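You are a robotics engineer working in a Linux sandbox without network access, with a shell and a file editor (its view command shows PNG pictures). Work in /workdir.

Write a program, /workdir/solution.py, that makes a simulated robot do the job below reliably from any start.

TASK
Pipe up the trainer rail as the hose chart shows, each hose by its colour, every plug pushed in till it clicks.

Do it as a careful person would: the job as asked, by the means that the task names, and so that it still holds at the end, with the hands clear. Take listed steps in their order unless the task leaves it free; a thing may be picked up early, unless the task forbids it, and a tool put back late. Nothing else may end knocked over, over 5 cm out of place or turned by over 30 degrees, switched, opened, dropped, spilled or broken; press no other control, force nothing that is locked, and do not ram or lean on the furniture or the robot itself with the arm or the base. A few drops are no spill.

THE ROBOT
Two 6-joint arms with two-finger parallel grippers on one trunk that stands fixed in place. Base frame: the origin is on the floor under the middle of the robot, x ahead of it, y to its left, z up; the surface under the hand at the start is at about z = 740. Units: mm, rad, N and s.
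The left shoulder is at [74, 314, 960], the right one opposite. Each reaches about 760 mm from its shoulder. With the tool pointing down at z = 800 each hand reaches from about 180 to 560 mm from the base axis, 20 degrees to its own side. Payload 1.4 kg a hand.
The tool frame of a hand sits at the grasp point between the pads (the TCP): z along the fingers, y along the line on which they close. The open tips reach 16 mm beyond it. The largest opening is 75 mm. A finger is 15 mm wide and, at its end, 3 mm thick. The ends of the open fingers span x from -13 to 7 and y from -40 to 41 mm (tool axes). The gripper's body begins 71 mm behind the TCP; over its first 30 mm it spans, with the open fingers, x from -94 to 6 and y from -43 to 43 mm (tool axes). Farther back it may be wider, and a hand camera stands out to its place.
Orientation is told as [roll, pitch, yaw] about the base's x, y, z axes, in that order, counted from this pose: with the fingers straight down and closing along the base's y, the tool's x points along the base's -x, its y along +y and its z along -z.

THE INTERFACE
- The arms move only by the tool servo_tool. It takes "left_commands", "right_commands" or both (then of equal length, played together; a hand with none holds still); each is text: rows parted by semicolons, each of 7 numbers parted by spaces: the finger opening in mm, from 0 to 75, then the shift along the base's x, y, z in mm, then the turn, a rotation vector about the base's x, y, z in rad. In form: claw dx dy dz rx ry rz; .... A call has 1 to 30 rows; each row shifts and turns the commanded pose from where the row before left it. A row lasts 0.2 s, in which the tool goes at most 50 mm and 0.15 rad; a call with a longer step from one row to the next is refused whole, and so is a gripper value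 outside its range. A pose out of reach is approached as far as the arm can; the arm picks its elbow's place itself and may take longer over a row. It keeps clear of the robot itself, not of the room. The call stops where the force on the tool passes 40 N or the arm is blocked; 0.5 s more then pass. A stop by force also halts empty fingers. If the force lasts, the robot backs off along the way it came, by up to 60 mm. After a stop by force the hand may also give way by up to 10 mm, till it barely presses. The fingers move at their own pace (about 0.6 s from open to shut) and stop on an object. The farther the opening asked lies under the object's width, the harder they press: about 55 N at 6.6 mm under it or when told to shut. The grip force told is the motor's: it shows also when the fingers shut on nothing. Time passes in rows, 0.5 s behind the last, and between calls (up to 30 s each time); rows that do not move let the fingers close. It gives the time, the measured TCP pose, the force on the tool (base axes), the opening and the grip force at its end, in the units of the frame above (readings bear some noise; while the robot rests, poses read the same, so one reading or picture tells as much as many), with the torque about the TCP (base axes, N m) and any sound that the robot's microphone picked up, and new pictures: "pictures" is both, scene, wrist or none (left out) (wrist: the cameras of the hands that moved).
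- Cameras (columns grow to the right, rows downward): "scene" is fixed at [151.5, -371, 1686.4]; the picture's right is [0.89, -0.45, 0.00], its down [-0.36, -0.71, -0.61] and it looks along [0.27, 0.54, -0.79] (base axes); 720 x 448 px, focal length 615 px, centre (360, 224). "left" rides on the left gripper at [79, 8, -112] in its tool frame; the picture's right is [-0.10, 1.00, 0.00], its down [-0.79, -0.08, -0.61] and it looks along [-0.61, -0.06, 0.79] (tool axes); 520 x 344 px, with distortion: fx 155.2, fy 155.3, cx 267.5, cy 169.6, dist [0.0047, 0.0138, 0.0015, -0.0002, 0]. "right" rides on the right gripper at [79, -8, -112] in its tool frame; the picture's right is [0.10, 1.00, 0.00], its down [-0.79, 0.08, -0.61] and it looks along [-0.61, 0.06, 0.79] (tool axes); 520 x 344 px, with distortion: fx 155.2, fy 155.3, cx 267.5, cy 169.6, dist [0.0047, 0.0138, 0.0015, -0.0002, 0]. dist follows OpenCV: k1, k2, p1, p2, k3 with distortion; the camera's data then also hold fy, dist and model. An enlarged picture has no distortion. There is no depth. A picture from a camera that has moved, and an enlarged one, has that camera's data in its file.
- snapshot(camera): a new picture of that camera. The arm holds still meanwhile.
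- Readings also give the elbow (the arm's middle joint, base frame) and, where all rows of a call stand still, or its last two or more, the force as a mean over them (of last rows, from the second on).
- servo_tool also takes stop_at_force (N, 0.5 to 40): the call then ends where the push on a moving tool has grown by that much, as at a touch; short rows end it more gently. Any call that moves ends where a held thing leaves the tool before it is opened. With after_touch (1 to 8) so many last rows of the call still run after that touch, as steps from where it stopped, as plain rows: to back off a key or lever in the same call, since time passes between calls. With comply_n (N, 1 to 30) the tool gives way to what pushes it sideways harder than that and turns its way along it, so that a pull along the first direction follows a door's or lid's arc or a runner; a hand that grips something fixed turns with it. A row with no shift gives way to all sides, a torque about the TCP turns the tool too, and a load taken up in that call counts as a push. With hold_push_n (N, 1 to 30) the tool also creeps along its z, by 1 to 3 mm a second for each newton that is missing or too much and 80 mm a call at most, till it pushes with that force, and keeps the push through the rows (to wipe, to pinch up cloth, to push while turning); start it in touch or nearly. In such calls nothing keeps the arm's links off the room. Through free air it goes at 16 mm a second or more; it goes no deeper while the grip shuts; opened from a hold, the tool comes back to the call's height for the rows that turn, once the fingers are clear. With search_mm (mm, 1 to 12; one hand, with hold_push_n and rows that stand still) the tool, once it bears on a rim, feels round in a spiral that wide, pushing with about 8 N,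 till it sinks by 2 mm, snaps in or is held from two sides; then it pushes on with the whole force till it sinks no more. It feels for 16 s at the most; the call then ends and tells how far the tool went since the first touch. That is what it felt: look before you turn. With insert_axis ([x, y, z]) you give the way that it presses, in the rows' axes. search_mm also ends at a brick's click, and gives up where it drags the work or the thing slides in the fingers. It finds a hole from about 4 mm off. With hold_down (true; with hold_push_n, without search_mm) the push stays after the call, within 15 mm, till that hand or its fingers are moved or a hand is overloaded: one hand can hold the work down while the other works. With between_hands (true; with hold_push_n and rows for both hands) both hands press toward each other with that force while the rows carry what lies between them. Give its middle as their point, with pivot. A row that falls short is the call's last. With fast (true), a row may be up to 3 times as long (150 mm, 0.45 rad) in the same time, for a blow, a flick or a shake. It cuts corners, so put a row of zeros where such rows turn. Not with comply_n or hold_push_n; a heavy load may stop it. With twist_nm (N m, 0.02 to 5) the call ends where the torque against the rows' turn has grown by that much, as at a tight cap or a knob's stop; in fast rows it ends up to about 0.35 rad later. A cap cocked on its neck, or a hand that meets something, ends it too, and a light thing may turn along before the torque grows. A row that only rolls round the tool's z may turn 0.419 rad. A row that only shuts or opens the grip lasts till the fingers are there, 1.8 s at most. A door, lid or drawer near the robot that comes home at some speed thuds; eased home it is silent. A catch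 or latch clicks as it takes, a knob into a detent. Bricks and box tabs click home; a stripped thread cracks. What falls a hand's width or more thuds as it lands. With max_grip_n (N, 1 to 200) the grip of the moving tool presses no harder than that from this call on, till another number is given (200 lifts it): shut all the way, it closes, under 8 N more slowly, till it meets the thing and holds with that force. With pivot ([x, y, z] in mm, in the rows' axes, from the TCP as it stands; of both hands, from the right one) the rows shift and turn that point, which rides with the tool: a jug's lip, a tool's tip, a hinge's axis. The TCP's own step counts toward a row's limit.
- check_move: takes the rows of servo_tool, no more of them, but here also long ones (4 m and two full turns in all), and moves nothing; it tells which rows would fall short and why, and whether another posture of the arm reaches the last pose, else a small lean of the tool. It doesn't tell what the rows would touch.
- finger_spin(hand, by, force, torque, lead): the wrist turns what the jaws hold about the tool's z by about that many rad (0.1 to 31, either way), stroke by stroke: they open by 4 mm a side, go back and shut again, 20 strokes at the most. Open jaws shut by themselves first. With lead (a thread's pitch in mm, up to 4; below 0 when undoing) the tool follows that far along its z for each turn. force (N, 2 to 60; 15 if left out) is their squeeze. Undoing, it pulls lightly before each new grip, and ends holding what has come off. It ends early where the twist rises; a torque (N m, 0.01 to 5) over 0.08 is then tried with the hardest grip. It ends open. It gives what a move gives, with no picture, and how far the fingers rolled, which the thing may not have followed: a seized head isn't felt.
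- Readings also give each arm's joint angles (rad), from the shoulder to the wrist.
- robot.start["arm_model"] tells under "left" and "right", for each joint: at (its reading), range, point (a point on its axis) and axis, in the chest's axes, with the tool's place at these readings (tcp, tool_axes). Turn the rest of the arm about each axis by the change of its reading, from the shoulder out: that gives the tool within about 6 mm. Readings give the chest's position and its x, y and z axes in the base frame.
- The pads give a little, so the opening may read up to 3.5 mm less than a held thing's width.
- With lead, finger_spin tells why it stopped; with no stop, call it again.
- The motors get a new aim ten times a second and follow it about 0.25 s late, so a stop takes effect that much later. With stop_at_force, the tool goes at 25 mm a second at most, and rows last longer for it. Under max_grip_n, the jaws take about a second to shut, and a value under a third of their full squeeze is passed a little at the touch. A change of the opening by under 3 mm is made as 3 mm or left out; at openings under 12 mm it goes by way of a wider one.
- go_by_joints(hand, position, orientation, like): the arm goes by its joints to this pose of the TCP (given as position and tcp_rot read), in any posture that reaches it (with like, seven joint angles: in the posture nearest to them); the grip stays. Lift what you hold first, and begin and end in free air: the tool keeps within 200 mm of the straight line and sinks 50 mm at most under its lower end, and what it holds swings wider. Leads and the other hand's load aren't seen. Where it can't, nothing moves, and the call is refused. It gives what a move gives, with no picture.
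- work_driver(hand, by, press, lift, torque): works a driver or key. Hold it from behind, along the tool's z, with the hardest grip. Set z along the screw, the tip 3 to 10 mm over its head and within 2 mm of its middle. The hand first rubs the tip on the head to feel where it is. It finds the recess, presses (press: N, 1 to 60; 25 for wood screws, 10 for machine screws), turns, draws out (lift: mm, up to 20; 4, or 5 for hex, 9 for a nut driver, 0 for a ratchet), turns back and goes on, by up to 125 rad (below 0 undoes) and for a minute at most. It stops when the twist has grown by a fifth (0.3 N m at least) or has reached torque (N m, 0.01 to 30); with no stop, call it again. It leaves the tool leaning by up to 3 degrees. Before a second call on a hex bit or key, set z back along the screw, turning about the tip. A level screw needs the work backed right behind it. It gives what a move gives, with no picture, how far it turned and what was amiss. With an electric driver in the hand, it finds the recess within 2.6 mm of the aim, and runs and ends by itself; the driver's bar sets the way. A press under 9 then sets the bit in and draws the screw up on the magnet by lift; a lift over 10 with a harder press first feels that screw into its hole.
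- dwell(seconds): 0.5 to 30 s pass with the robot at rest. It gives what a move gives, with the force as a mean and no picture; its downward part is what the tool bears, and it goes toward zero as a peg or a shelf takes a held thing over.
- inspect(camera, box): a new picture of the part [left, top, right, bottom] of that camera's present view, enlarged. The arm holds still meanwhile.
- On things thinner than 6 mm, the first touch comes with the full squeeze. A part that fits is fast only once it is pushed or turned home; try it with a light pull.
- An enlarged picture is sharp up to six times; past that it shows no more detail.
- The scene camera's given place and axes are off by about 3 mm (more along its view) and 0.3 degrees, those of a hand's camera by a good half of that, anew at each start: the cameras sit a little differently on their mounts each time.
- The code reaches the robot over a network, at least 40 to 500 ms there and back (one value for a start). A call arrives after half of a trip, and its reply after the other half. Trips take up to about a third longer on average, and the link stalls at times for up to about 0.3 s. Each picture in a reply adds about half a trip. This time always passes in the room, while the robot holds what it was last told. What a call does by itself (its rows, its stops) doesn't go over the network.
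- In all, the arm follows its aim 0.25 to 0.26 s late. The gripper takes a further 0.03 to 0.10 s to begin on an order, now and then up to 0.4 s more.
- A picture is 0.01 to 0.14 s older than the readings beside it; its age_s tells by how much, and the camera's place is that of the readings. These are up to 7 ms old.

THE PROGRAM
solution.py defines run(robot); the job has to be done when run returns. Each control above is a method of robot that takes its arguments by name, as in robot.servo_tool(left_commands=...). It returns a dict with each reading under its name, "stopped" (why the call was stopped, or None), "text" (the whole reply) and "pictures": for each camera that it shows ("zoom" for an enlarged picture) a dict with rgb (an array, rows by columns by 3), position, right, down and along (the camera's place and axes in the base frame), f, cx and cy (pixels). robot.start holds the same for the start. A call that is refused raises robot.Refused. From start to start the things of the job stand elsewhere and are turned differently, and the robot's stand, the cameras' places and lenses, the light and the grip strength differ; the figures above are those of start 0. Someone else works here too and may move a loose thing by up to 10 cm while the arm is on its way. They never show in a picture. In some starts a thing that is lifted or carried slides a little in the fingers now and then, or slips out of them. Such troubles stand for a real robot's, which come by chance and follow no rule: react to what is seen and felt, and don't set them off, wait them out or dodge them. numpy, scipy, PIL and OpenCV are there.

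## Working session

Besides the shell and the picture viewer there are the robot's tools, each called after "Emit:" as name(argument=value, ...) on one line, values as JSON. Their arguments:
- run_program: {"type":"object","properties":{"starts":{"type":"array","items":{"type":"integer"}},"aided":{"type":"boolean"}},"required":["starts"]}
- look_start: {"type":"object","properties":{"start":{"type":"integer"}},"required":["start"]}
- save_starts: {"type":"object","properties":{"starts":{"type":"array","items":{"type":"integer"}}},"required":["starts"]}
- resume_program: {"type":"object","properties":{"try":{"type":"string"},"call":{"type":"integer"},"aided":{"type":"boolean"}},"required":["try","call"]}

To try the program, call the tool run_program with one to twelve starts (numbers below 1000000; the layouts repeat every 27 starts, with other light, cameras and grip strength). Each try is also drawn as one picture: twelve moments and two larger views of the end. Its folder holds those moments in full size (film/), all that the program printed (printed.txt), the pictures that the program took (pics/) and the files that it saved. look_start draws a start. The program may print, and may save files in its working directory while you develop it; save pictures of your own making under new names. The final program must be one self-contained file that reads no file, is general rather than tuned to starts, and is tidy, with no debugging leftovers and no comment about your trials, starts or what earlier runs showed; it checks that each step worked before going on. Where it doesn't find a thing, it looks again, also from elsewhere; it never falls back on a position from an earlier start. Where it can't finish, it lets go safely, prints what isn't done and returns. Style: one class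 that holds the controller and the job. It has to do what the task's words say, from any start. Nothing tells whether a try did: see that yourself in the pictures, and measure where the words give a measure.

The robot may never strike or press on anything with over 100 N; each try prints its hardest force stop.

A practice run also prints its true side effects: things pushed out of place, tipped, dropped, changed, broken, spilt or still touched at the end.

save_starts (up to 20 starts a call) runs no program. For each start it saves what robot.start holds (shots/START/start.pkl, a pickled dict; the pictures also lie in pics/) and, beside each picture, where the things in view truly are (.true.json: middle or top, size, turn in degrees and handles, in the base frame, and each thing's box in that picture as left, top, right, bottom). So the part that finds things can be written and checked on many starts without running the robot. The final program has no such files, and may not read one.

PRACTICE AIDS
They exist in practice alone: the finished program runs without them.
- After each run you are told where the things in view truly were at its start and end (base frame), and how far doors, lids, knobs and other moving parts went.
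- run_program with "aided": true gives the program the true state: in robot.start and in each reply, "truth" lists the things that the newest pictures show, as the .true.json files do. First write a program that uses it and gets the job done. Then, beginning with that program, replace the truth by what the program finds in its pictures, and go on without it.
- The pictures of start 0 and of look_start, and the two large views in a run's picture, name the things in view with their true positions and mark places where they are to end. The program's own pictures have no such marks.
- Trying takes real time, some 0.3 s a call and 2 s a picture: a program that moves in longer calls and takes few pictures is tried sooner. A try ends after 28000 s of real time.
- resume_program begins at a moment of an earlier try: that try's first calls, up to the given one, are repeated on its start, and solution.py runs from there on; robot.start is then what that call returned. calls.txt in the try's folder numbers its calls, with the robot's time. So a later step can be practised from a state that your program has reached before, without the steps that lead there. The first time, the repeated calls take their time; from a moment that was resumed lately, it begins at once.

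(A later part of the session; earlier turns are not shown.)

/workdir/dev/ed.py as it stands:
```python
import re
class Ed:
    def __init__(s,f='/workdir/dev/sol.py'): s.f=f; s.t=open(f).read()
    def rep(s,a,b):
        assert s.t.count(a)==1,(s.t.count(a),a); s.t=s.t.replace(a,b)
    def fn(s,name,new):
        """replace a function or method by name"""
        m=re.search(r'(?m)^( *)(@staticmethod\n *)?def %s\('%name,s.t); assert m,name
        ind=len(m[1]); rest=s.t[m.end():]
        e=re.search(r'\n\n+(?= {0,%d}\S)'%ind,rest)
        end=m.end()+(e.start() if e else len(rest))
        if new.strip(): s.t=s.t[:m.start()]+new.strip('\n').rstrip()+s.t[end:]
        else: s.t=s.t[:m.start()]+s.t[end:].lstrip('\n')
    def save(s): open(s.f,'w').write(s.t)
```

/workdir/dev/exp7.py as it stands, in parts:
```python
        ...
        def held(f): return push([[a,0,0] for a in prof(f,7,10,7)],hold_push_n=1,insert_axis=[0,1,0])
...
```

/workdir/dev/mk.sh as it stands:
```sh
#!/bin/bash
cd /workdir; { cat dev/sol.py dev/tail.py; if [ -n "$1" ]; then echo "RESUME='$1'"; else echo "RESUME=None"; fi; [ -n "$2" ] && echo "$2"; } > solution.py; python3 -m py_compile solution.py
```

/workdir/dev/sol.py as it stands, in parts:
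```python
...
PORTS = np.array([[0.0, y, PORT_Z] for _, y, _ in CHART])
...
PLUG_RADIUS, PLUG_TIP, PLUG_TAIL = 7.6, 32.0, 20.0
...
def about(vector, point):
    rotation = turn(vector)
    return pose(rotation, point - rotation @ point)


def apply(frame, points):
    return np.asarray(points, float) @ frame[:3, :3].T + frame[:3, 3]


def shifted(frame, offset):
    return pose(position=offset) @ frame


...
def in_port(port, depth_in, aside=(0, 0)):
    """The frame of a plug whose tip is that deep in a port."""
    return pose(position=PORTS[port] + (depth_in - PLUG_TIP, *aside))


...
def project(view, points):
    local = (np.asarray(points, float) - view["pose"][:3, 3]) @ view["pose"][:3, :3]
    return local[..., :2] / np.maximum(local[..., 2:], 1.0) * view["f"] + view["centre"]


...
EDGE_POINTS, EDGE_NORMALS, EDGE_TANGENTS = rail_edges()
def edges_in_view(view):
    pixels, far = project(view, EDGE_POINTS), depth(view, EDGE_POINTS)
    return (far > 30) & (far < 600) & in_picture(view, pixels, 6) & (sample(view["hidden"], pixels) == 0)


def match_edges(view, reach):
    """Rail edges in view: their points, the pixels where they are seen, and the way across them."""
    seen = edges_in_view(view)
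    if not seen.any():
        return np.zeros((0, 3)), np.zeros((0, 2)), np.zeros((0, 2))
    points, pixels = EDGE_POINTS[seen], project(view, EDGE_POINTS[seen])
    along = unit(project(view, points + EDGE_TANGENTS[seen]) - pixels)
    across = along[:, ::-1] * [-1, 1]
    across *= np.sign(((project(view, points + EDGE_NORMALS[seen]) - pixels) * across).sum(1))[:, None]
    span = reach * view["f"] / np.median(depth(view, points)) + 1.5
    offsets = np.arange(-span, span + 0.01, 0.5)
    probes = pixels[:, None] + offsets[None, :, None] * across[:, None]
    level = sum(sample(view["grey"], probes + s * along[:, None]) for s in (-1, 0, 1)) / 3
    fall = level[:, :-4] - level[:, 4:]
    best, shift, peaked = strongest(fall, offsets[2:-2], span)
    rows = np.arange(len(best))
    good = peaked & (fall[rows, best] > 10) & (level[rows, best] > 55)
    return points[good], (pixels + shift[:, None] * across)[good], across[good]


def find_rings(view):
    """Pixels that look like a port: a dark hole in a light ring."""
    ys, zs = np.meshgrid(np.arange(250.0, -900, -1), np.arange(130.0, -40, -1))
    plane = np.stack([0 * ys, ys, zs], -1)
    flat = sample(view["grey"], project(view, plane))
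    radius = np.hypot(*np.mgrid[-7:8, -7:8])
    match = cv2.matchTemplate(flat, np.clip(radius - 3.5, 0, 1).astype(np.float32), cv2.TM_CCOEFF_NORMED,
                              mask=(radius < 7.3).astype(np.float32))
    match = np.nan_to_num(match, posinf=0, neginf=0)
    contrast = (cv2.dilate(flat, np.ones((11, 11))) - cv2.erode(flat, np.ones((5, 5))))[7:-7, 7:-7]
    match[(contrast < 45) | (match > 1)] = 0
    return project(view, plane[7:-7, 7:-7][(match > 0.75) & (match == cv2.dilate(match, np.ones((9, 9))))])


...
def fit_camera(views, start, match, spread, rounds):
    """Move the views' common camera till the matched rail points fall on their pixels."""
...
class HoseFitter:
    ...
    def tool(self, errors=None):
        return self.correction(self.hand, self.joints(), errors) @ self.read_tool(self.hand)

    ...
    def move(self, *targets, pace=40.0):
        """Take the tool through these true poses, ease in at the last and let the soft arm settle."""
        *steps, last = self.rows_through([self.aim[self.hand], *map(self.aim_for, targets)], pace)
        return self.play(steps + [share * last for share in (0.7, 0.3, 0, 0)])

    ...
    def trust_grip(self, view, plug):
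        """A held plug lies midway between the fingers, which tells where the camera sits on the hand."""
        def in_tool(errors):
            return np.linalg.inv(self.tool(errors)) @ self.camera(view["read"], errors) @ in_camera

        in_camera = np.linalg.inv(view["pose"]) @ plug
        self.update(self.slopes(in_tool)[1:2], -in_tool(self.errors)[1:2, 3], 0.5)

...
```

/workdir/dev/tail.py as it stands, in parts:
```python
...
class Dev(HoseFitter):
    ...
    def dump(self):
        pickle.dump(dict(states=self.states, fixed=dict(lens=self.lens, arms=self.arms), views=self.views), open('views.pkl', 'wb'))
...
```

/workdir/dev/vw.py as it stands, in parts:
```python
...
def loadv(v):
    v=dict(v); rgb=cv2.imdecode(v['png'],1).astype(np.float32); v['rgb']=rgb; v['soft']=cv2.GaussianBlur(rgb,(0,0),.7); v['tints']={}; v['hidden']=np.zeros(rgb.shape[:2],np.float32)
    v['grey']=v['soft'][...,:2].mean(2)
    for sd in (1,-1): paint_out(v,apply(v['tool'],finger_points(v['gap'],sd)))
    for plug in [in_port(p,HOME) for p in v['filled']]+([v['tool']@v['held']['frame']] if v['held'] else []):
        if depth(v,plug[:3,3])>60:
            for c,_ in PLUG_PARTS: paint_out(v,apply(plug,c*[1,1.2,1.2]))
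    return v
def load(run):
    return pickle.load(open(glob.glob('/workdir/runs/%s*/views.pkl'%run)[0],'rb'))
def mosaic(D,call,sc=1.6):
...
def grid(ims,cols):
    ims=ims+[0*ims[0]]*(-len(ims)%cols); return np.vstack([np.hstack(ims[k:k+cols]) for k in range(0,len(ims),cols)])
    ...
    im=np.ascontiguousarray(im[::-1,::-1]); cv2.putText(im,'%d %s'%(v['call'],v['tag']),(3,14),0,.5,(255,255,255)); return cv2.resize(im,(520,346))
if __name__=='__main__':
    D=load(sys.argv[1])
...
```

View /workdir/dev/m.png

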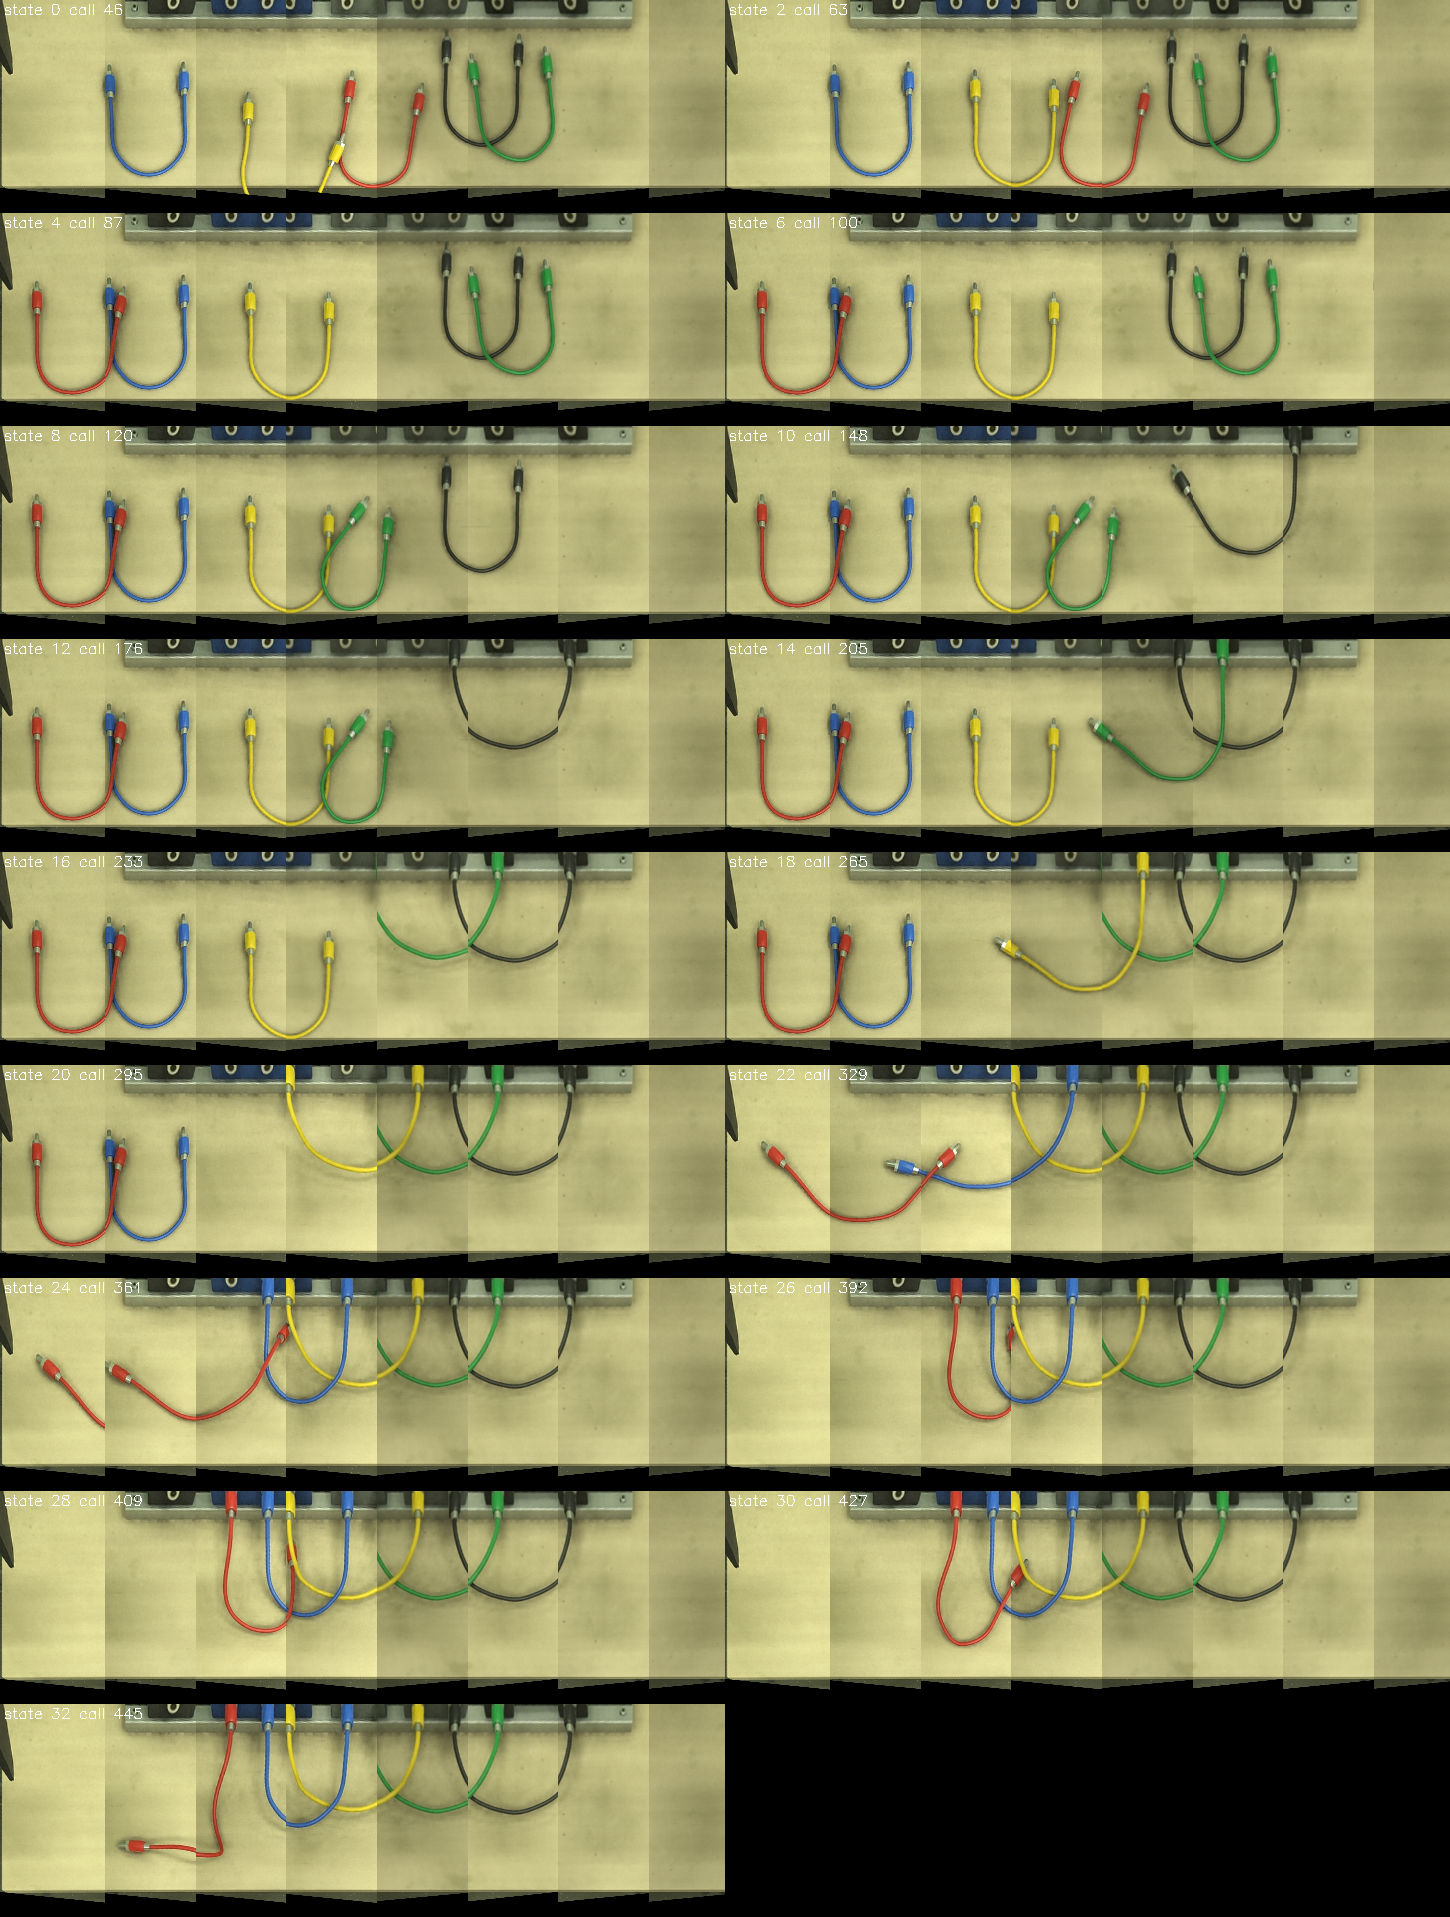

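```bash
cd /workdir; python3 - <<'E'
import glob,re,numpy as np
rows=[]
for f in sorted(glob.glob('runs/03[0-9]_*/log.txt')):
    L=open(f).read().split('\n'); seq=[]; job=None
    def flush():
        if any(t[0]=='w' and t[1][0]>4 and np.hypot(*t[1][1:])>=2.5 for t in seq):
            print(f[5:-8],job,' '.join(('(%.0f %.1f %.1f)'%tuple(t[1]) if t[0]=='w' else t[1]) for t in seq[2:])[:330])
    for l in L:
        if 'JOB' in l: flush(); seq=[]; job=' '.join(l.split()[3:4]+re.findall(r'P [\d.]+',l))
        m=re.search(r'  watch \[(.*?)\]',l)
        if m: seq.append(('w',np.array(m[1].split(','),float)))
        m=re.search(r'  push .*\) (True|False)',l)
        if m: seq.append(('p','PUSH'+m[1][0]))
    flush()
E
python3 - <<'E'
import glob,re,numpy as np,collections
C=collections.defaultdict(list)
for f in sorted(glob.glob('/workdir/runs/03[2-9]_*/log.txt')):
    for blk in re.split(r'JOB ',open(f).read())[1:]:
        h=blk.split('\n')[0]
        if 'watch' in blk:
            C[(h.split()[0]=='black',re.search(r'P ([\d.]+)',h)[1])].append((len(re.findall(r'  watch',blk)),len(re.findall(r'  push',blk)),'SETBACK' in blk))
for k,v in sorted(C.items()): print(k,len(v),np.round(np.mean(v,0),2),np.max(v,0))
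E
```

```text
030_start38 black P 0.5 (9 -0.6 9.3) (10 0.1 9.3) (9 0.4 -0.8) PUSHT
030_start38 yellow P 0.62 (7 -0.3 3.1) (8 -0.2 0.5) PUSHT
033_start56 green P 0.5 (10 -0.4 0.4) PUSHF (13 -0.6 -0.8) PUSHF (12 1.5 -5.5) (9 0.8 5.7) (10 -2.7 2.1)
035_start87 black P 0.62 (-2 -0.1 -3.5) (-2 0.4 -0.1) (-1 -0.9 0.2) (-2 0.7 -2.3) (-1 -0.6 0.1) (3 -1.3 2.4) (7 -0.1 1.9) PUSHF (7 -2.0 1.7) (7 -2.1 2.1) (7 -2.0 1.5) PUSHF (8 -2.1 1.8) (7 -2.2 1.9) (7 -2.1 1.6) (7 -2.1 2.2) (8 -2.0 1.6)
036_start145 black P 0.72 (2 2.0 -0.4) (4 -0.2 0.9) PUSHF (4 0.6 -3.6) (7 0.6 4.5) (6 1.2 6.0) (1 -1.7 -2.4) (9 0.6 5.7) (11 1.8 5.7) (11 1.0 5.7) (11 0.7 5.3) (11 0.5 5.5) (11 1.1 5.5) (11 0.7 5.5) (11 0.5 5.4)
(False, '0.38') 1 [3. 1. 0.] [3 1 0]
(False, '0.5') 336 [3.15 1.02 0.01] [14  4  1]
(False, '0.62') 17 [3.06 1.06 0.  ] [4 2 0]
(False, '0.72') 15 [3.07 1.   0.  ] [4 1 0]
(True, '0.5') 90 [3.06 1.   0.01] [7 2 1]
(True, '0.62') 3 [7.67 1.33 0.33] [17  2  1]
(True, '0.72') 2 [9.5 1.  0.5] [16  1  1]
```

```bash
cd /workdir/dev; python3 vw.py 036_start145 calls 359 362 368 374 386 404
```

```text
(no output)
```

View /workdir/dev/m.png

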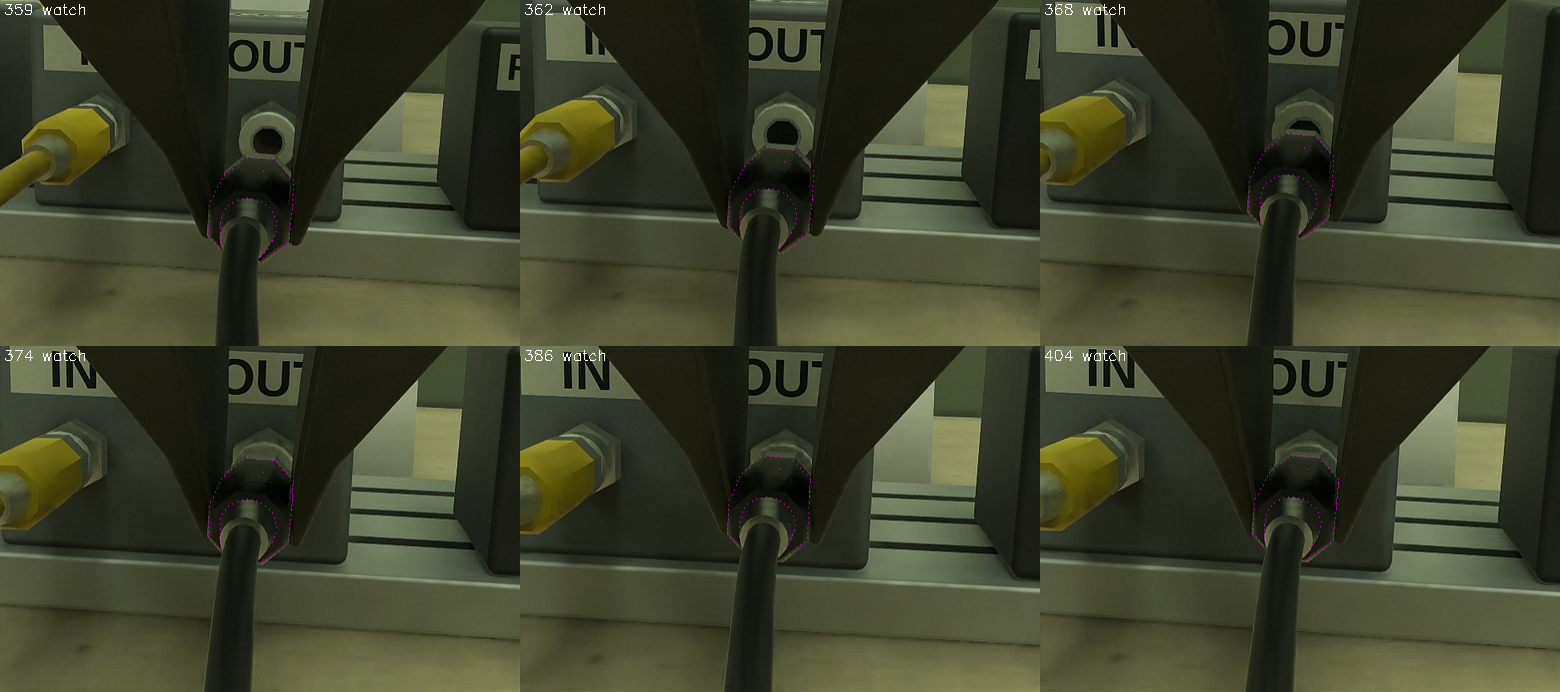

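```bash
cd /workdir/dev; cp sol.py sol_v6.py; python3 - <<'E'
from ed import Ed
e=Ed()
e.rep('''            self.trust_grip(views[0], plug)
        self.held["frame"] = np.linalg.inv(self.tool()) @ plug
        return tip
''','''            self.trust_grip(views[0], plug)
        elif tip[0] > 6 and 2 < np.hypot(*tip[1:]) < 6.5:
            # That deep, the hidden tip can only be in the hole, so the plug is tilted otherwise than it seems.
            plug = about(np.cross(tip, X) / PLUG_TIP, plug[:3, 3]) @ plug
            tip = apply(plug, PLUG_TIP * X) - PORTS[port]
        self.held["frame"] = np.linalg.inv(self.tool()) @ plug
        return tip
''')
e.rep("if not self.move(shifted(lowered, 22 * Z), lowered, pace=14):","if not self.move(shifted(lowered, 22 * Z), lowered, pace=8):")
e.save()
E
python3 -c "
from sol import *
p=in_port(0,8,(1,5)); tip=apply(p,PLUG_TIP*X)-PORTS[0]; p=about(np.cross(tip, X) / PLUG_TIP, p[:3, 3]) @ p; print(apply(p,PLUG_TIP*X)-PORTS[0])"
./mk.sh 036_start145 "MAX_JOBS=1"
```

```text
[7.59460885e+00 4.22640171e-03 2.11320086e-02]
```

Emit:
resume_program(try="036_start145", call=347)

```text
start 145: the program ran to its end; ended at 692 s after 41 calls; force stops 0; side effects: none; picture: runs/037_start145/film.png
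truly, at the start (base frame, mm): red hose middle [406.0, 21.0, 744.0]; red hose plug middle [480.0, 105.0, 748.0], turned -73.0 degrees; red hose plug middle [514.0, -6.0, 748.0], turned -73.0 degrees; blue hose middle [461.0, 584.0, 744.0]; blue hose plug middle [573.0, 579.0, 748.0], turned -124.0 degrees; blue hose plug middle [508.0, 483.0, 748.0], turned -124.0 degrees; yellow hose middle [335.0, 238.0, 744.0]; yellow hose plug middle [440.0, 276.0, 748.0], turned -102.0 degrees; yellow hose plug middle [416.0, 162.0, 748.0], turned -102.0 degrees; green hose middle [351.0, -160.0, 744.0]; green hose plug middle [458.0, -129.0, 748.0], turned -105.0 degrees; green hose plug middle [429.0, -241.0, 748.0], turned -105.0 degrees; black hose middle [351.0, 23.0, 746.0]; black hose plug middle [466.0, 34.0, 748.0], turned -112.0 degrees; black hose plug middle [413.0, -60.0, 748.0], turned -108.0 degrees
truly, at the end (base frame, mm): red hose middle [437.0, 430.0, 765.0]; red hose plug middle [531.0, 480.0, 782.0], turned -90.0 degrees; red hose plug middle [531.0, 380.0, 782.0], turned -90.0 degrees; blue hose middle [438.0, 265.0, 768.0]; blue hose plug middle [531.0, 330.0, 782.0], turned -90.0 degrees; blue hose plug middle [531.0, 200.0, 782.0], turned -90.0 degrees; yellow hose middle [448.0, 180.0, 766.0]; yellow hose plug middle [531.0, 280.0, 782.0], turned -90.0 degrees; yellow hose plug middle [531.0, 80.0, 782.0], turned -90.0 degrees; green hose middle [447.0, 50.0, 768.0]; green hose plug middle [531.0, 150.0, 782.0], turned -90.0 degrees; green hose plug middle [531.0, -50.0, 782.0], turned -90.0 degrees; black hose middle [408.0, -42.0, 756.0]; black hose plug middle [530.0, 30.0, 782.0], turned -89.0 degrees; black hose plug middle [423.0, -189.0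, 748.0], turned -152.0 degrees
[388 692s] filled 9 setbacks 0 shifts 3 sounds snapsnapsnapsnapsnapsnapsnapsnapsnap cpu 3
```

```bash
cd /workdir; cut -c1-200 runs/037_start145/log.txt; cd dev; ./mk.sh 035_start87 "MAX_JOBS=1"
```

```text
[347 605s] --- state 0
[347 605s] plugs bla[-849, -743](-101 -751 6 a-9)(-88 -823 6 a20) missing 0
[347 605s] JOB black (-101 -751 6 a-9) right P 0.72 along 0  -> 7 cost 4 cpu 0.6
[353 617s]   pick True reg 40/42 d1.3 gap 14.0 tool (-107 -749 18 a170) pad [-0.5, -0.1, 3.8]
[360 629s]   watch [-20.1, -0.9, 3.5] share 0.64 reg 34/40 d2.3 pad [-1.6, 0.1, 1.8] P 0.71 trim [0.0, 0.0, 0.0]
[363 632s]   watch [-8.3, -0.5, -0.5] share 0.58 reg FAIL 30/43 d0.0 pad [-1.5, 0.3, 1.9] P 0.71 trim [0.0, 0.0, 0.0]
[366 637s]   watch [4.9, 1.1, 1.3] share 0.49 reg 27/32 d1.1 pad [-1.1, -0.1, 3.3] P 0.71 trim [0.0, 0.3, 0.4]
[367 643s]   push (21, -4, 0) False tip [4.8, -0.3, -4.7]
[369 643s]   watch [4.6, 0.8, -2.4] share 0.48 reg 23/29 d1.6 pad [-1.4, 0.4, 2.3] P 0.71 trim [0.0, 0.3, 0.4]
[372 647s]   watch [6.9, 0.0, 0.0] share 0.52 reg 25/32 d1.0 pad [-1.9, 0.3, 2.0] P 0.88 trim [0.0, -0.3, 2.1]
[373 655s]   push (21, -4, 0.04) False tip [10.2, 1.2, 0.0]
[375 655s]   watch [9.8, 0.0, 0.0] share 0.56 reg 32/45 d1.8 pad [-2.0, 0.0, 0.7] P 0.87 trim [0.0, -0.3, 2.1]
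[376 663s]   push (22, -2, 0.08) False tip [14.7, 0.6, 6.5]
[378 663s]   watch [13.5, 0.0, 0.0] share 0.41 reg 33/45 d1.5 pad [-2.0, -0.7, 2.0] P 0.98 trim [0.0, -0.3, 2.1]
[379 671s]   servo push lag [4.0, 1.0, 1.0] F [6.4, 1.2, -3.2] ['heard: snap']
[379 671s]   push (23, -5, 0.05) True tip [16.6, 2.3, 4.3]
[386 685s]   depth 7 14.4 share 0.74 reg 182/185 d0.6
[388 692s] filled 9 setbacks 0 shifts 3 sounds snapsnapsnapsnapsnapsnapsnapsnapsnap cpu 3
```

Emit:
resume_program(try="035_start87", call=184)

```text
start 87: the program ran to its end; ended at 426 s after 26 calls; force stops 0; side effects: none; picture: runs/038_start87/film.png
truly, at the start (base frame, mm): red hose middle [411.0, 14.0, 744.0]; red hose plug middle [522.0, 53.0, 748.0], turned -106.0 degrees; red hose plug middle [489.0, -58.0, 748.0], turned -106.0 degrees; blue hose middle [322.0, 375.0, 746.0]; blue hose plug middle [374.0, 479.0, 748.0], turned -55.0 degrees; blue hose plug middle [432.0, 370.0, 748.0], turned -60.0 degrees; yellow hose middle [417.0, 351.0, 744.0]; yellow hose plug middle [528.0, 357.0, 748.0], turned -118.0 degrees; yellow hose plug middle [475.0, 254.0, 748.0], turned -118.0 degrees; green hose middle [384.0, -310.0, 744.0]; green hose plug middle [456.0, -224.0, 748.0], turned -71.0 degrees; green hose plug middle [493.0, -334.0, 748.0], turned -71.0 degrees; black hose middle [301.0, 22.0, 743.0]; black hose plug middle [403.0, 69.0, 748.0], turned -96.0 degrees; black hose plug middle [390.0, -46.0, 748.0], turned -96.0 degrees
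truly, at the end (base frame, mm): red hose middle [367.0, 575.0, 744.0]; red hose plug middle [452.0, 647.0, 748.0], turned -94.0 degrees; red hose plug middle [469.0, 538.0, 748.0], turned -81.0 degrees; blue hose middle [322.0, 375.0, 746.0]; blue hose plug middle [374.0, 479.0, 748.0], turned -55.0 degrees; blue hose plug middle [432.0, 370.0, 748.0], turned -60.0 degrees; yellow hose middle [417.0, 351.0, 744.0]; yellow hose plug middle [528.0, 357.0, 748.0], turned -118.0 degrees; yellow hose plug middle [475.0, 254.0, 748.0], turned -118.0 degrees; green hose middle [447.0, 0.0, 768.0]; green hose plug middle [531.0, 100.0, 782.0], turned -90.0 degrees; green hose plug middle [531.0, -100.0, 782.0], turned -90.0 degrees; black hose middle [408.0, -86.0, 758.0]; black hose plug middle [420.0, -233.0, 748.0], turned 27.0 degrees; black hose plug middle [531.0, -20.0, 782.0], turned 90.0 degrees
[210 426s] filled 3 setbacks 0 shifts 3 sounds snapsnapsnap cpu 3
```

```bash
cd /workdir; cut -c1-200 runs/038_start87/log.txt
```

```text
[184 373s] --- state 0
[184 373s] plugs red[91, 220](-93 218 8 a-5)(-76 107 7 a9) blu[-112, 46](-171 46 6 a35)(-114 -64 8 a31) yel[-173, -24](-71 -173 7 a-27)(-18 -70 6 a-31)<blu bla[-740, -641](-107 -736 6 a4)(-91 -678 7 a
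[184 373s] JOB black (-91 -678 7 a-22) right P 0.62 along 0  -> 7 cost 2 cpu 0.6
[191 390s]   pick True reg 30/31 d0.3 gap 14.1 tool (-97 -675 17 a158) pad [0.7, -0.0, -0.1]
[197 400s]   watch [-19.8, -0.1, 0.6] share 0.44 reg 189/211 d1.0 pad [0.7, 0.0, -0.2] P 0.63 trim [0.0, 0.0, 0.0]
[200 403s]   watch [-7.6, -0.2, -0.3] share 0.42 reg 186/201 d0.3 pad [0.8, 0.1, -0.1] P 0.64 trim [0.0, 0.0, 0.0]
[203 408s]   watch [7.4, -0.1, 0.3] share 0.38 reg 176/191 d0.3 pad [0.8, -0.5, 0.0] P 0.62 trim [0.0, 0.2, 0.2]
[204 415s]   servo push lag [2.0, 1.0, 0.0] F [1.7, 0.5, 1.4] ['heard: snap']
[204 415s]   push (21, -4, 0) True tip [13.7, 0.6, 0.1]
[209 420s]   depth 7 15.1 share 0.73 reg 247/254 d0.8
[210 426s] filled 3 setbacks 0 shifts 3 sounds snapsnapsnap cpu 3
```

```bash
cd /workdir/dev; cat > an9.py <<'E'
from vw import *
import sol
D=load(sys.argv[1]); calls=list(map(int,sys.argv[2:]))
def matcher(f,l):
    src=open('sol.py').read(); a=src.index('def match_edges'); b=src.index('def find_rings')
    ns=dict(vars(sol)); exec(src[a:b].replace('> 10)','> %g)'%f).replace('> 55)','> %g)'%l),ns); return ns['match_edges']
ims=[]
for c in calls:
    vs=[loadv(v) for v in D['views'] if v['call'] in (c-1,c)]
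    print(c,np.round(vs[0]['table']),[edges_in_view(v).sum() for v in vs])
    spread=np.diag([2.]*3+[.012]*3)**2
    for f,l in ((10,55),(7,40),(5,30)):
        m=matcher(f,l); cam,inf,mis=fit_camera(vs,vs[0]['pose'],m,spread,(3,2,1.2,.8,.8))
        P=PORTS[7]; moved=apply(cam@np.linalg.inv(vs[0]['pose']),P)-P
        print('   ',f,l,(np.abs(mis)<.6).sum(),len(mis),np.round(moved,1))
    for v in vs:
        im=np.clip(v['rgb']*1.8,0,255).astype(np.uint8); v=dict(v,pose=cam)
        for p in project(v,EDGE_POINTS[edges_in_view(v)]): cv2.circle(im,tuple(int(round(a-.5)) for a in p),0,(255,0,0),-1)
        for p in matcher(10,55)(v,.8)[1]: cv2.circle(im,tuple(int(round(a-.5)) for a in p),1,(0,255,255),-1)
        ims.append(np.ascontiguousarray(im[::-1,::-1]))
cv2.imwrite('m.png',grid(ims[:4],2)[...,::-1])
E
python3 an9.py 036_start145 363 369 360 366 372 375 387 405
```

```text
363 [104. 105.  67.] [np.int64(39), np.int64(162)]
    10 55 42 43 [-0.2 -0.3  0.1]
    7 40 47 48 [-0.2 -0.3  0.1]
    5 30 47 48 [-0.2 -0.3  0.1]
369 [114. 115.  73.] [np.int64(36), np.int64(157)]
    10 55 35 37 [-2.1  0.4  0.5]
    7 40 36 39 [-2.1  0.4  0.5]
    5 30 38 41 [-2.1  0.4  0.5]
360 [105. 106.  67.] [np.int64(46), np.int64(177)]
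    10 55 50 55 [-0.9 -0.5  0.2]
    7 40 54 60 [-0.9 -0.6  0.2]
    5 30 52 58 [-0.9 -0.6  0.2]
366 [138. 140.  90.] [np.int64(37), np.int64(154)]
    10 55 38 43 [-1.  -0.6  0.1]
    7 40 40 45 [-1.  -0.6  0.1]
    5 30 41 45 [-1.  -0.6  0.1]
372 [126. 127.  82.] [np.int64(36), np.int64(150)]
    10 55 39 41 [-1.9 -1.1  0.1]
    7 40 38 42 [-2.  -1.   0.1]
    5 30 36 40 [-1.9 -1.1  0.1]
375 [121. 122.  79.] [np.int64(35), np.int64(162)]
    10 55 38 41 [-1.8 -0.2  0.5]
    7 40 39 45 [-1.8 -0.2  0.5]
    5 30 40 46 [-1.8 -0.2  0.5]
387 [139. 141.  91.] [np.int64(35), np.int64(162)]
    10 55 35 38 [ 0.1 -0.6  0. ]
    7 40 34 36 [ 0.1 -0.6  0.1]
    5 30 35 38 [-0.  -0.5  0.1]
405 [130. 131.  85.] [np.int64(37), np.int64(164)]
    10 55 39 43 [ 0.1 -0.5  0.3]
    7 40 40 43 [ 0.1 -0.4  0.3]
    5 30 39 42 [ 0.1 -0.4  0.3]
```

View /workdir/dev/m.png

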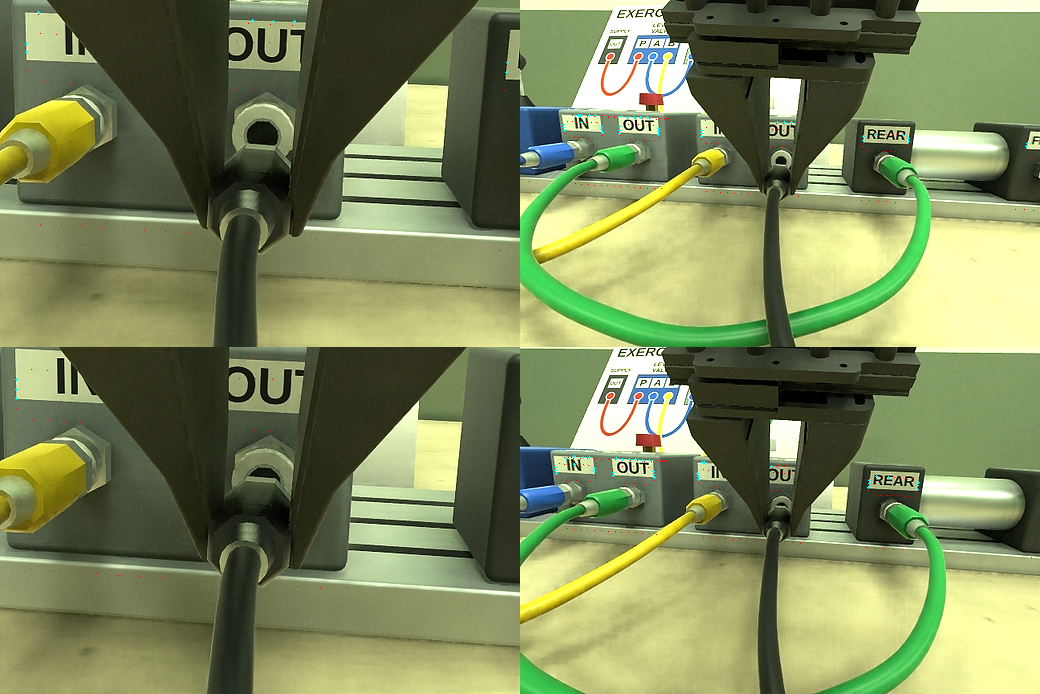

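```bash
cd /workdir/dev; cp sol_v6.py sol.py; python3 - <<'E'
from ed import Ed
e=Ed()
e.rep("if not self.move(shifted(lowered, 22 * Z), lowered, pace=14):","if not self.move(shifted(lowered, 22 * Z), lowered, pace=8):")
e.save()
E
cat > an10.py <<'E'
from vw import *
import sol,os,multiprocessing as mp
cv2.setNumThreads(1)
def one(run):
    D=pickle.load(open(run+'/views.pkl','rb')); V=D['views']; out=[]; i=0
    while i<len(V):
        tag=V[i]['tag']; n=2 if tag in('watch','depth','pick') else 1
        g=V[i:i+n]; i+=n
        if tag=='' : continue
        if tag=='pick': g=g[:1]
        vs=[loadv(v) for v in g]; start=vs[0]['pose']; exp=sum(edges_in_view(v).sum() for v in vs)
        if exp<15: continue
        spread=np.diag([1.5]*3+[.008]*3)**2
        def fit(s):
            cam,inf,mis=fit_camera(vs,s,match_edges,spread,(3,2,1.2,.8,.8)); return (np.abs(mis)<.6).sum(),len(mis),cam
        a=fit(start); b=a
        if a[0]<.6*exp:
            b=max([a]+[fit(shifted(start,d)) for d in (3.5*Z,-3.5*Z,7*Z,-7*Z,4*Y,-4*Y)],key=lambda f:f[0])
        P=np.array([0,start[1,3],42]); mv=apply(b[2]@np.linalg.inv(start),P)-P
        out.append((os.path.basename(run),g[-1]['call'],tag,g[0]['hand'],int(exp),int(a[0]),a[1],int(b[0]),b[1],mv))
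    return out
if __name__=='__main__':
    runs=sorted(glob.glob('/workdir/runs/03[56]_*'))
    R=sum(mp.Pool(os.cpu_count()).map(one,runs),[]); pickle.dump(R,open('an10.pkl','wb'))
    for tag in('survey','pick','watch','depth'):
        r=np.array([x[5]/x[4] for x in R if x[2]==tag]); print(tag,len(r),np.round(np.percentile(r,[0,1,2,5,25,50,75,100]),2))
    for x in R:
        if x[7]>1.2*x[5]+3: print(*x[:9],np.round(x[9],1))
E
nproc; time python3 an10.py
```

```text
2
survey 1234 [0.07 0.29 0.36 0.47 0.64 0.76 0.82 0.97]
pick 314 [0.07 0.25 0.48 0.55 0.68 0.77 0.85 0.98]
watch 774 [0.15 0.18 0.36 0.61 0.71 0.77 0.82 0.95]
depth 482 [0.54 0.58 0.6  0.63 0.73 0.78 0.81 0.87]
035_start107 94 pick right 63 14 21 45 45 [ 1.1 -5.   1.1]
035_start116 50 survey right 100 56 58 77 77 [-0.2  3.3 -1.5]
035_start116 52 survey right 23 7 8 19 19 [-1.1  5.8 -0.9]
035_start82 102 survey left 35 10 12 19 20 [-0.5 -1.5  3.1]
035_start82 268 survey left 18 8 10 13 14 [-1.5  0.5  5.1]
035_start82 302 survey left 41 22 29 30 33 [ 1.9  0.3 -1.9]
035_start83 247 survey left 65 25 28 36 42 [ 1.9 -0.1 -1.8]
035_start87 33 survey left 32 14 14 21 21 [-0.3 -5.1 -0.2]
035_start89 76 survey right 29 3 3 15 15 [-1.2  4.8 -1.3]
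036_start138 31 survey left 45 21 21 46 46 [ 1.1 -5.3  1.8]
036_start140 201 survey left 17 6 7 13 13 [-1.2  0.   5.5]
036_start145 44 survey right 108 8 13 84 84 [ 2.3 -4.8  2.1]
036_start145 46 survey right 23 4 7 12 12 [0.4 2.5 8. ]
036_start145 51 pick right 119 13 14 25 28 [ 0.1 -0.2  7. ]
036_start145 64 survey right 23 4 4 13 13 [0.8 0.7 8.2]
036_start145 66 survey right 101 17 21 90 90 [ 2.1 -4.8  2.2]
036_start145 70 survey right 238 86 95 186 186 [-2.3  0.  -3.5]
036_start145 318 survey right 88 10 10 39 39 [0.7 0.3 4.3]
036_start145 344 survey right 164 47 52 119 119 [-1.8  0.1 -3.7]
036_start145 360 watch right 223 50 55 144 156 [-0.9 -0.6 -5.9]
036_start145 363 watch right 201 42 43 122 129 [-0.3 -0.3 -5.7]
036_start145 366 watch right 191 41 45 110 119 [-1.1 -0.6 -5.5]
036_start145 369 watch right 193 31 33 106 114 [-2.2  0.2 -4.3]
036_start145 372 watch right 186 34 37 114 127 [-2.1 -1.2 -5.5]
036_start145 375 watch right 197 38 44 112 119 [-1.9 -0.3 -4.5]
036_start145 378 watch right 199 30 37 107 113 [-1.2 -0.8 -6.1]
036_start145 381 watch right 192 43 46 119 124 [-0.7 -0.5 -5.5]
036_start145 384 watch right 192 30 33 100 108 [ 0.  -0.5 -6. ]
036_start145 387 watch right 197 34 38 99 113 [ 0.  -0.4 -6. ]
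036_start145 390 watch right 198 36 38 100 108 [ 0.1 -0.6 -5.8]
036_start145 393 watch right 198 40 42 109 111 [ 0.  -0.5 -5.6]
036_start145 396 watch right 198 37 40 103 113 [-0.3 -0.3 -5.8]
036_start145 399 watch right 199 36 41 99 104 [-0.2 -0.3 -5.7]
036_start145 402 watch right 202 37 42 113 115 [ 0.1 -0.4 -5.7]
036_start145 405 watch right 201 37 40 112 116 [-0.1 -0.3 -5.5]
036_start145 415 survey right 83 14 14 76 76 [ 0.6 -3.   6. ]
036_start145 420 survey right 150 41 42 107 107 [-2.  -0.1 -4.3]
036_start145 434 survey right 77 13 13 73 73 [ 0.8 -1.2  5.5]
036_start145 438 survey right 150 36 41 107 107 [-2.3 -0.  -5. ]
036_start145 462 survey right 56 10 11 47 47 [ 1.4 -0.6  4.5]
036_start145 466 survey right 123 18 20 80 80 [-2.8 -2.1 -5.5]
036_start146 46 survey right 24 7 7 22 22 [-0.8  4.1 -1. ]
036_start146 72 pick right 96 7 8 42 42 [2.  5.1 2.8]
036_start148 46 survey right 24 8 9 20 20 [-0.8  1.8 -4.1]
036_start153 31 survey left 42 16 19 24 25 [1.  3.3 4.2]
real	0m37.696s
user	1m6.459s
sys	0m2.488s
```

```bash
cd /workdir/dev; head -14 ../runs/036_start145/log.txt | cut -c1-160; python3 - <<'E'
import pickle,numpy as np
R=pickle.load(open('an10.pkl','rb'))
print([ (x[1],x[2][:2],x[4],x[5],x[7]) for x in R if x[0]=='036_start145' and x[3]=='right'][:24])
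r=[(x[0][4:],x[1],x[2],x[4],int(x[7]),x[8]) for x in R if x[7]<.45*x[4] and x[7]>20]
print(len(r),r)
E
```

```text
[6 8s] right reg 385/389 d120.2
[9 12s] right reg 317/320 d3.0
[12 16s] right reg 138/144 d12.6
[15 20s] right reg 233/233 d1.6
[20 30s] left reg 587/587 d3.2
[23 33s] left reg 340/340 d3.2
[26 37s] left reg 317/321 d5.7
[29 41s] left reg 406/409 d0.9
[29 41s] --- state 0
[46 73s] plugs red[-517, -377](-67 -377 7 a17)(-33 -488 7 a18)<bla blu[6, 161](-37 6 6 a-35)(32 105 8 a-36) yel[-316, -185](-130 -316 6 a-11)(-107 -204 7 a-12) 
[46 73s] JOB black (-229 -423 8 a40) right P 0.15 along r140  -> slot -790 yaw 1.6 cost 12 cpu 0.3
[53 85s]   servo pick lag [1.0, 0.0, 14.0] F [-0.6, 0.2, 5.4] []
[54 86s]   servo pick lag [1.0, 1.0, 14.0] F [-0.9, -1.4, 5.3] []
[54 86s]   pick True reg FAIL 6/10 d0.0 gap 4.1 tool (-231 -423 27 a-124) pad [1.3, -0.0, 8.9]
[(44, 'su', 108, 8, 84), (46, 'su', 23, 4, 12), (48, 'pi', 113, 16, 22), (51, 'pi', 119, 13, 25), (64, 'su', 23, 4, 13), (66, 'su', 101, 17, 90), (68, 'su', 126, 90, 90), (70, 'su', 238, 86, 186), (318, 'su', 88, 10, 39), (320, 'pi', 46, 42, 42), (328, 'wa', 223, 183, 183), (331, 'wa', 213, 179, 179), (334, 'wa', 187, 169, 169), (340, 'de', 239, 184, 184), (342, 'su', 59, 48, 48), (344, 'su', 164, 47, 119), (350, 'pi', 52, 39, 39), (360, 'wa', 223, 50, 144), (363, 'wa', 201, 42, 122), (366, 'wa', 191, 41, 110), (369, 'wa', 193, 31, 106), (372, 'wa', 186, 34, 114), (375, 'wa', 197, 38, 112), (378, 'wa', 199, 30, 107)]
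4 [('start145', 48, 'pick', 113, 22, 24), ('start145', 51, 'pick', 119, 25, 28), ('start145', 318, 'survey', 88, 39, 39), ('start146', 72, 'pick', 96, 42, 42)]
```

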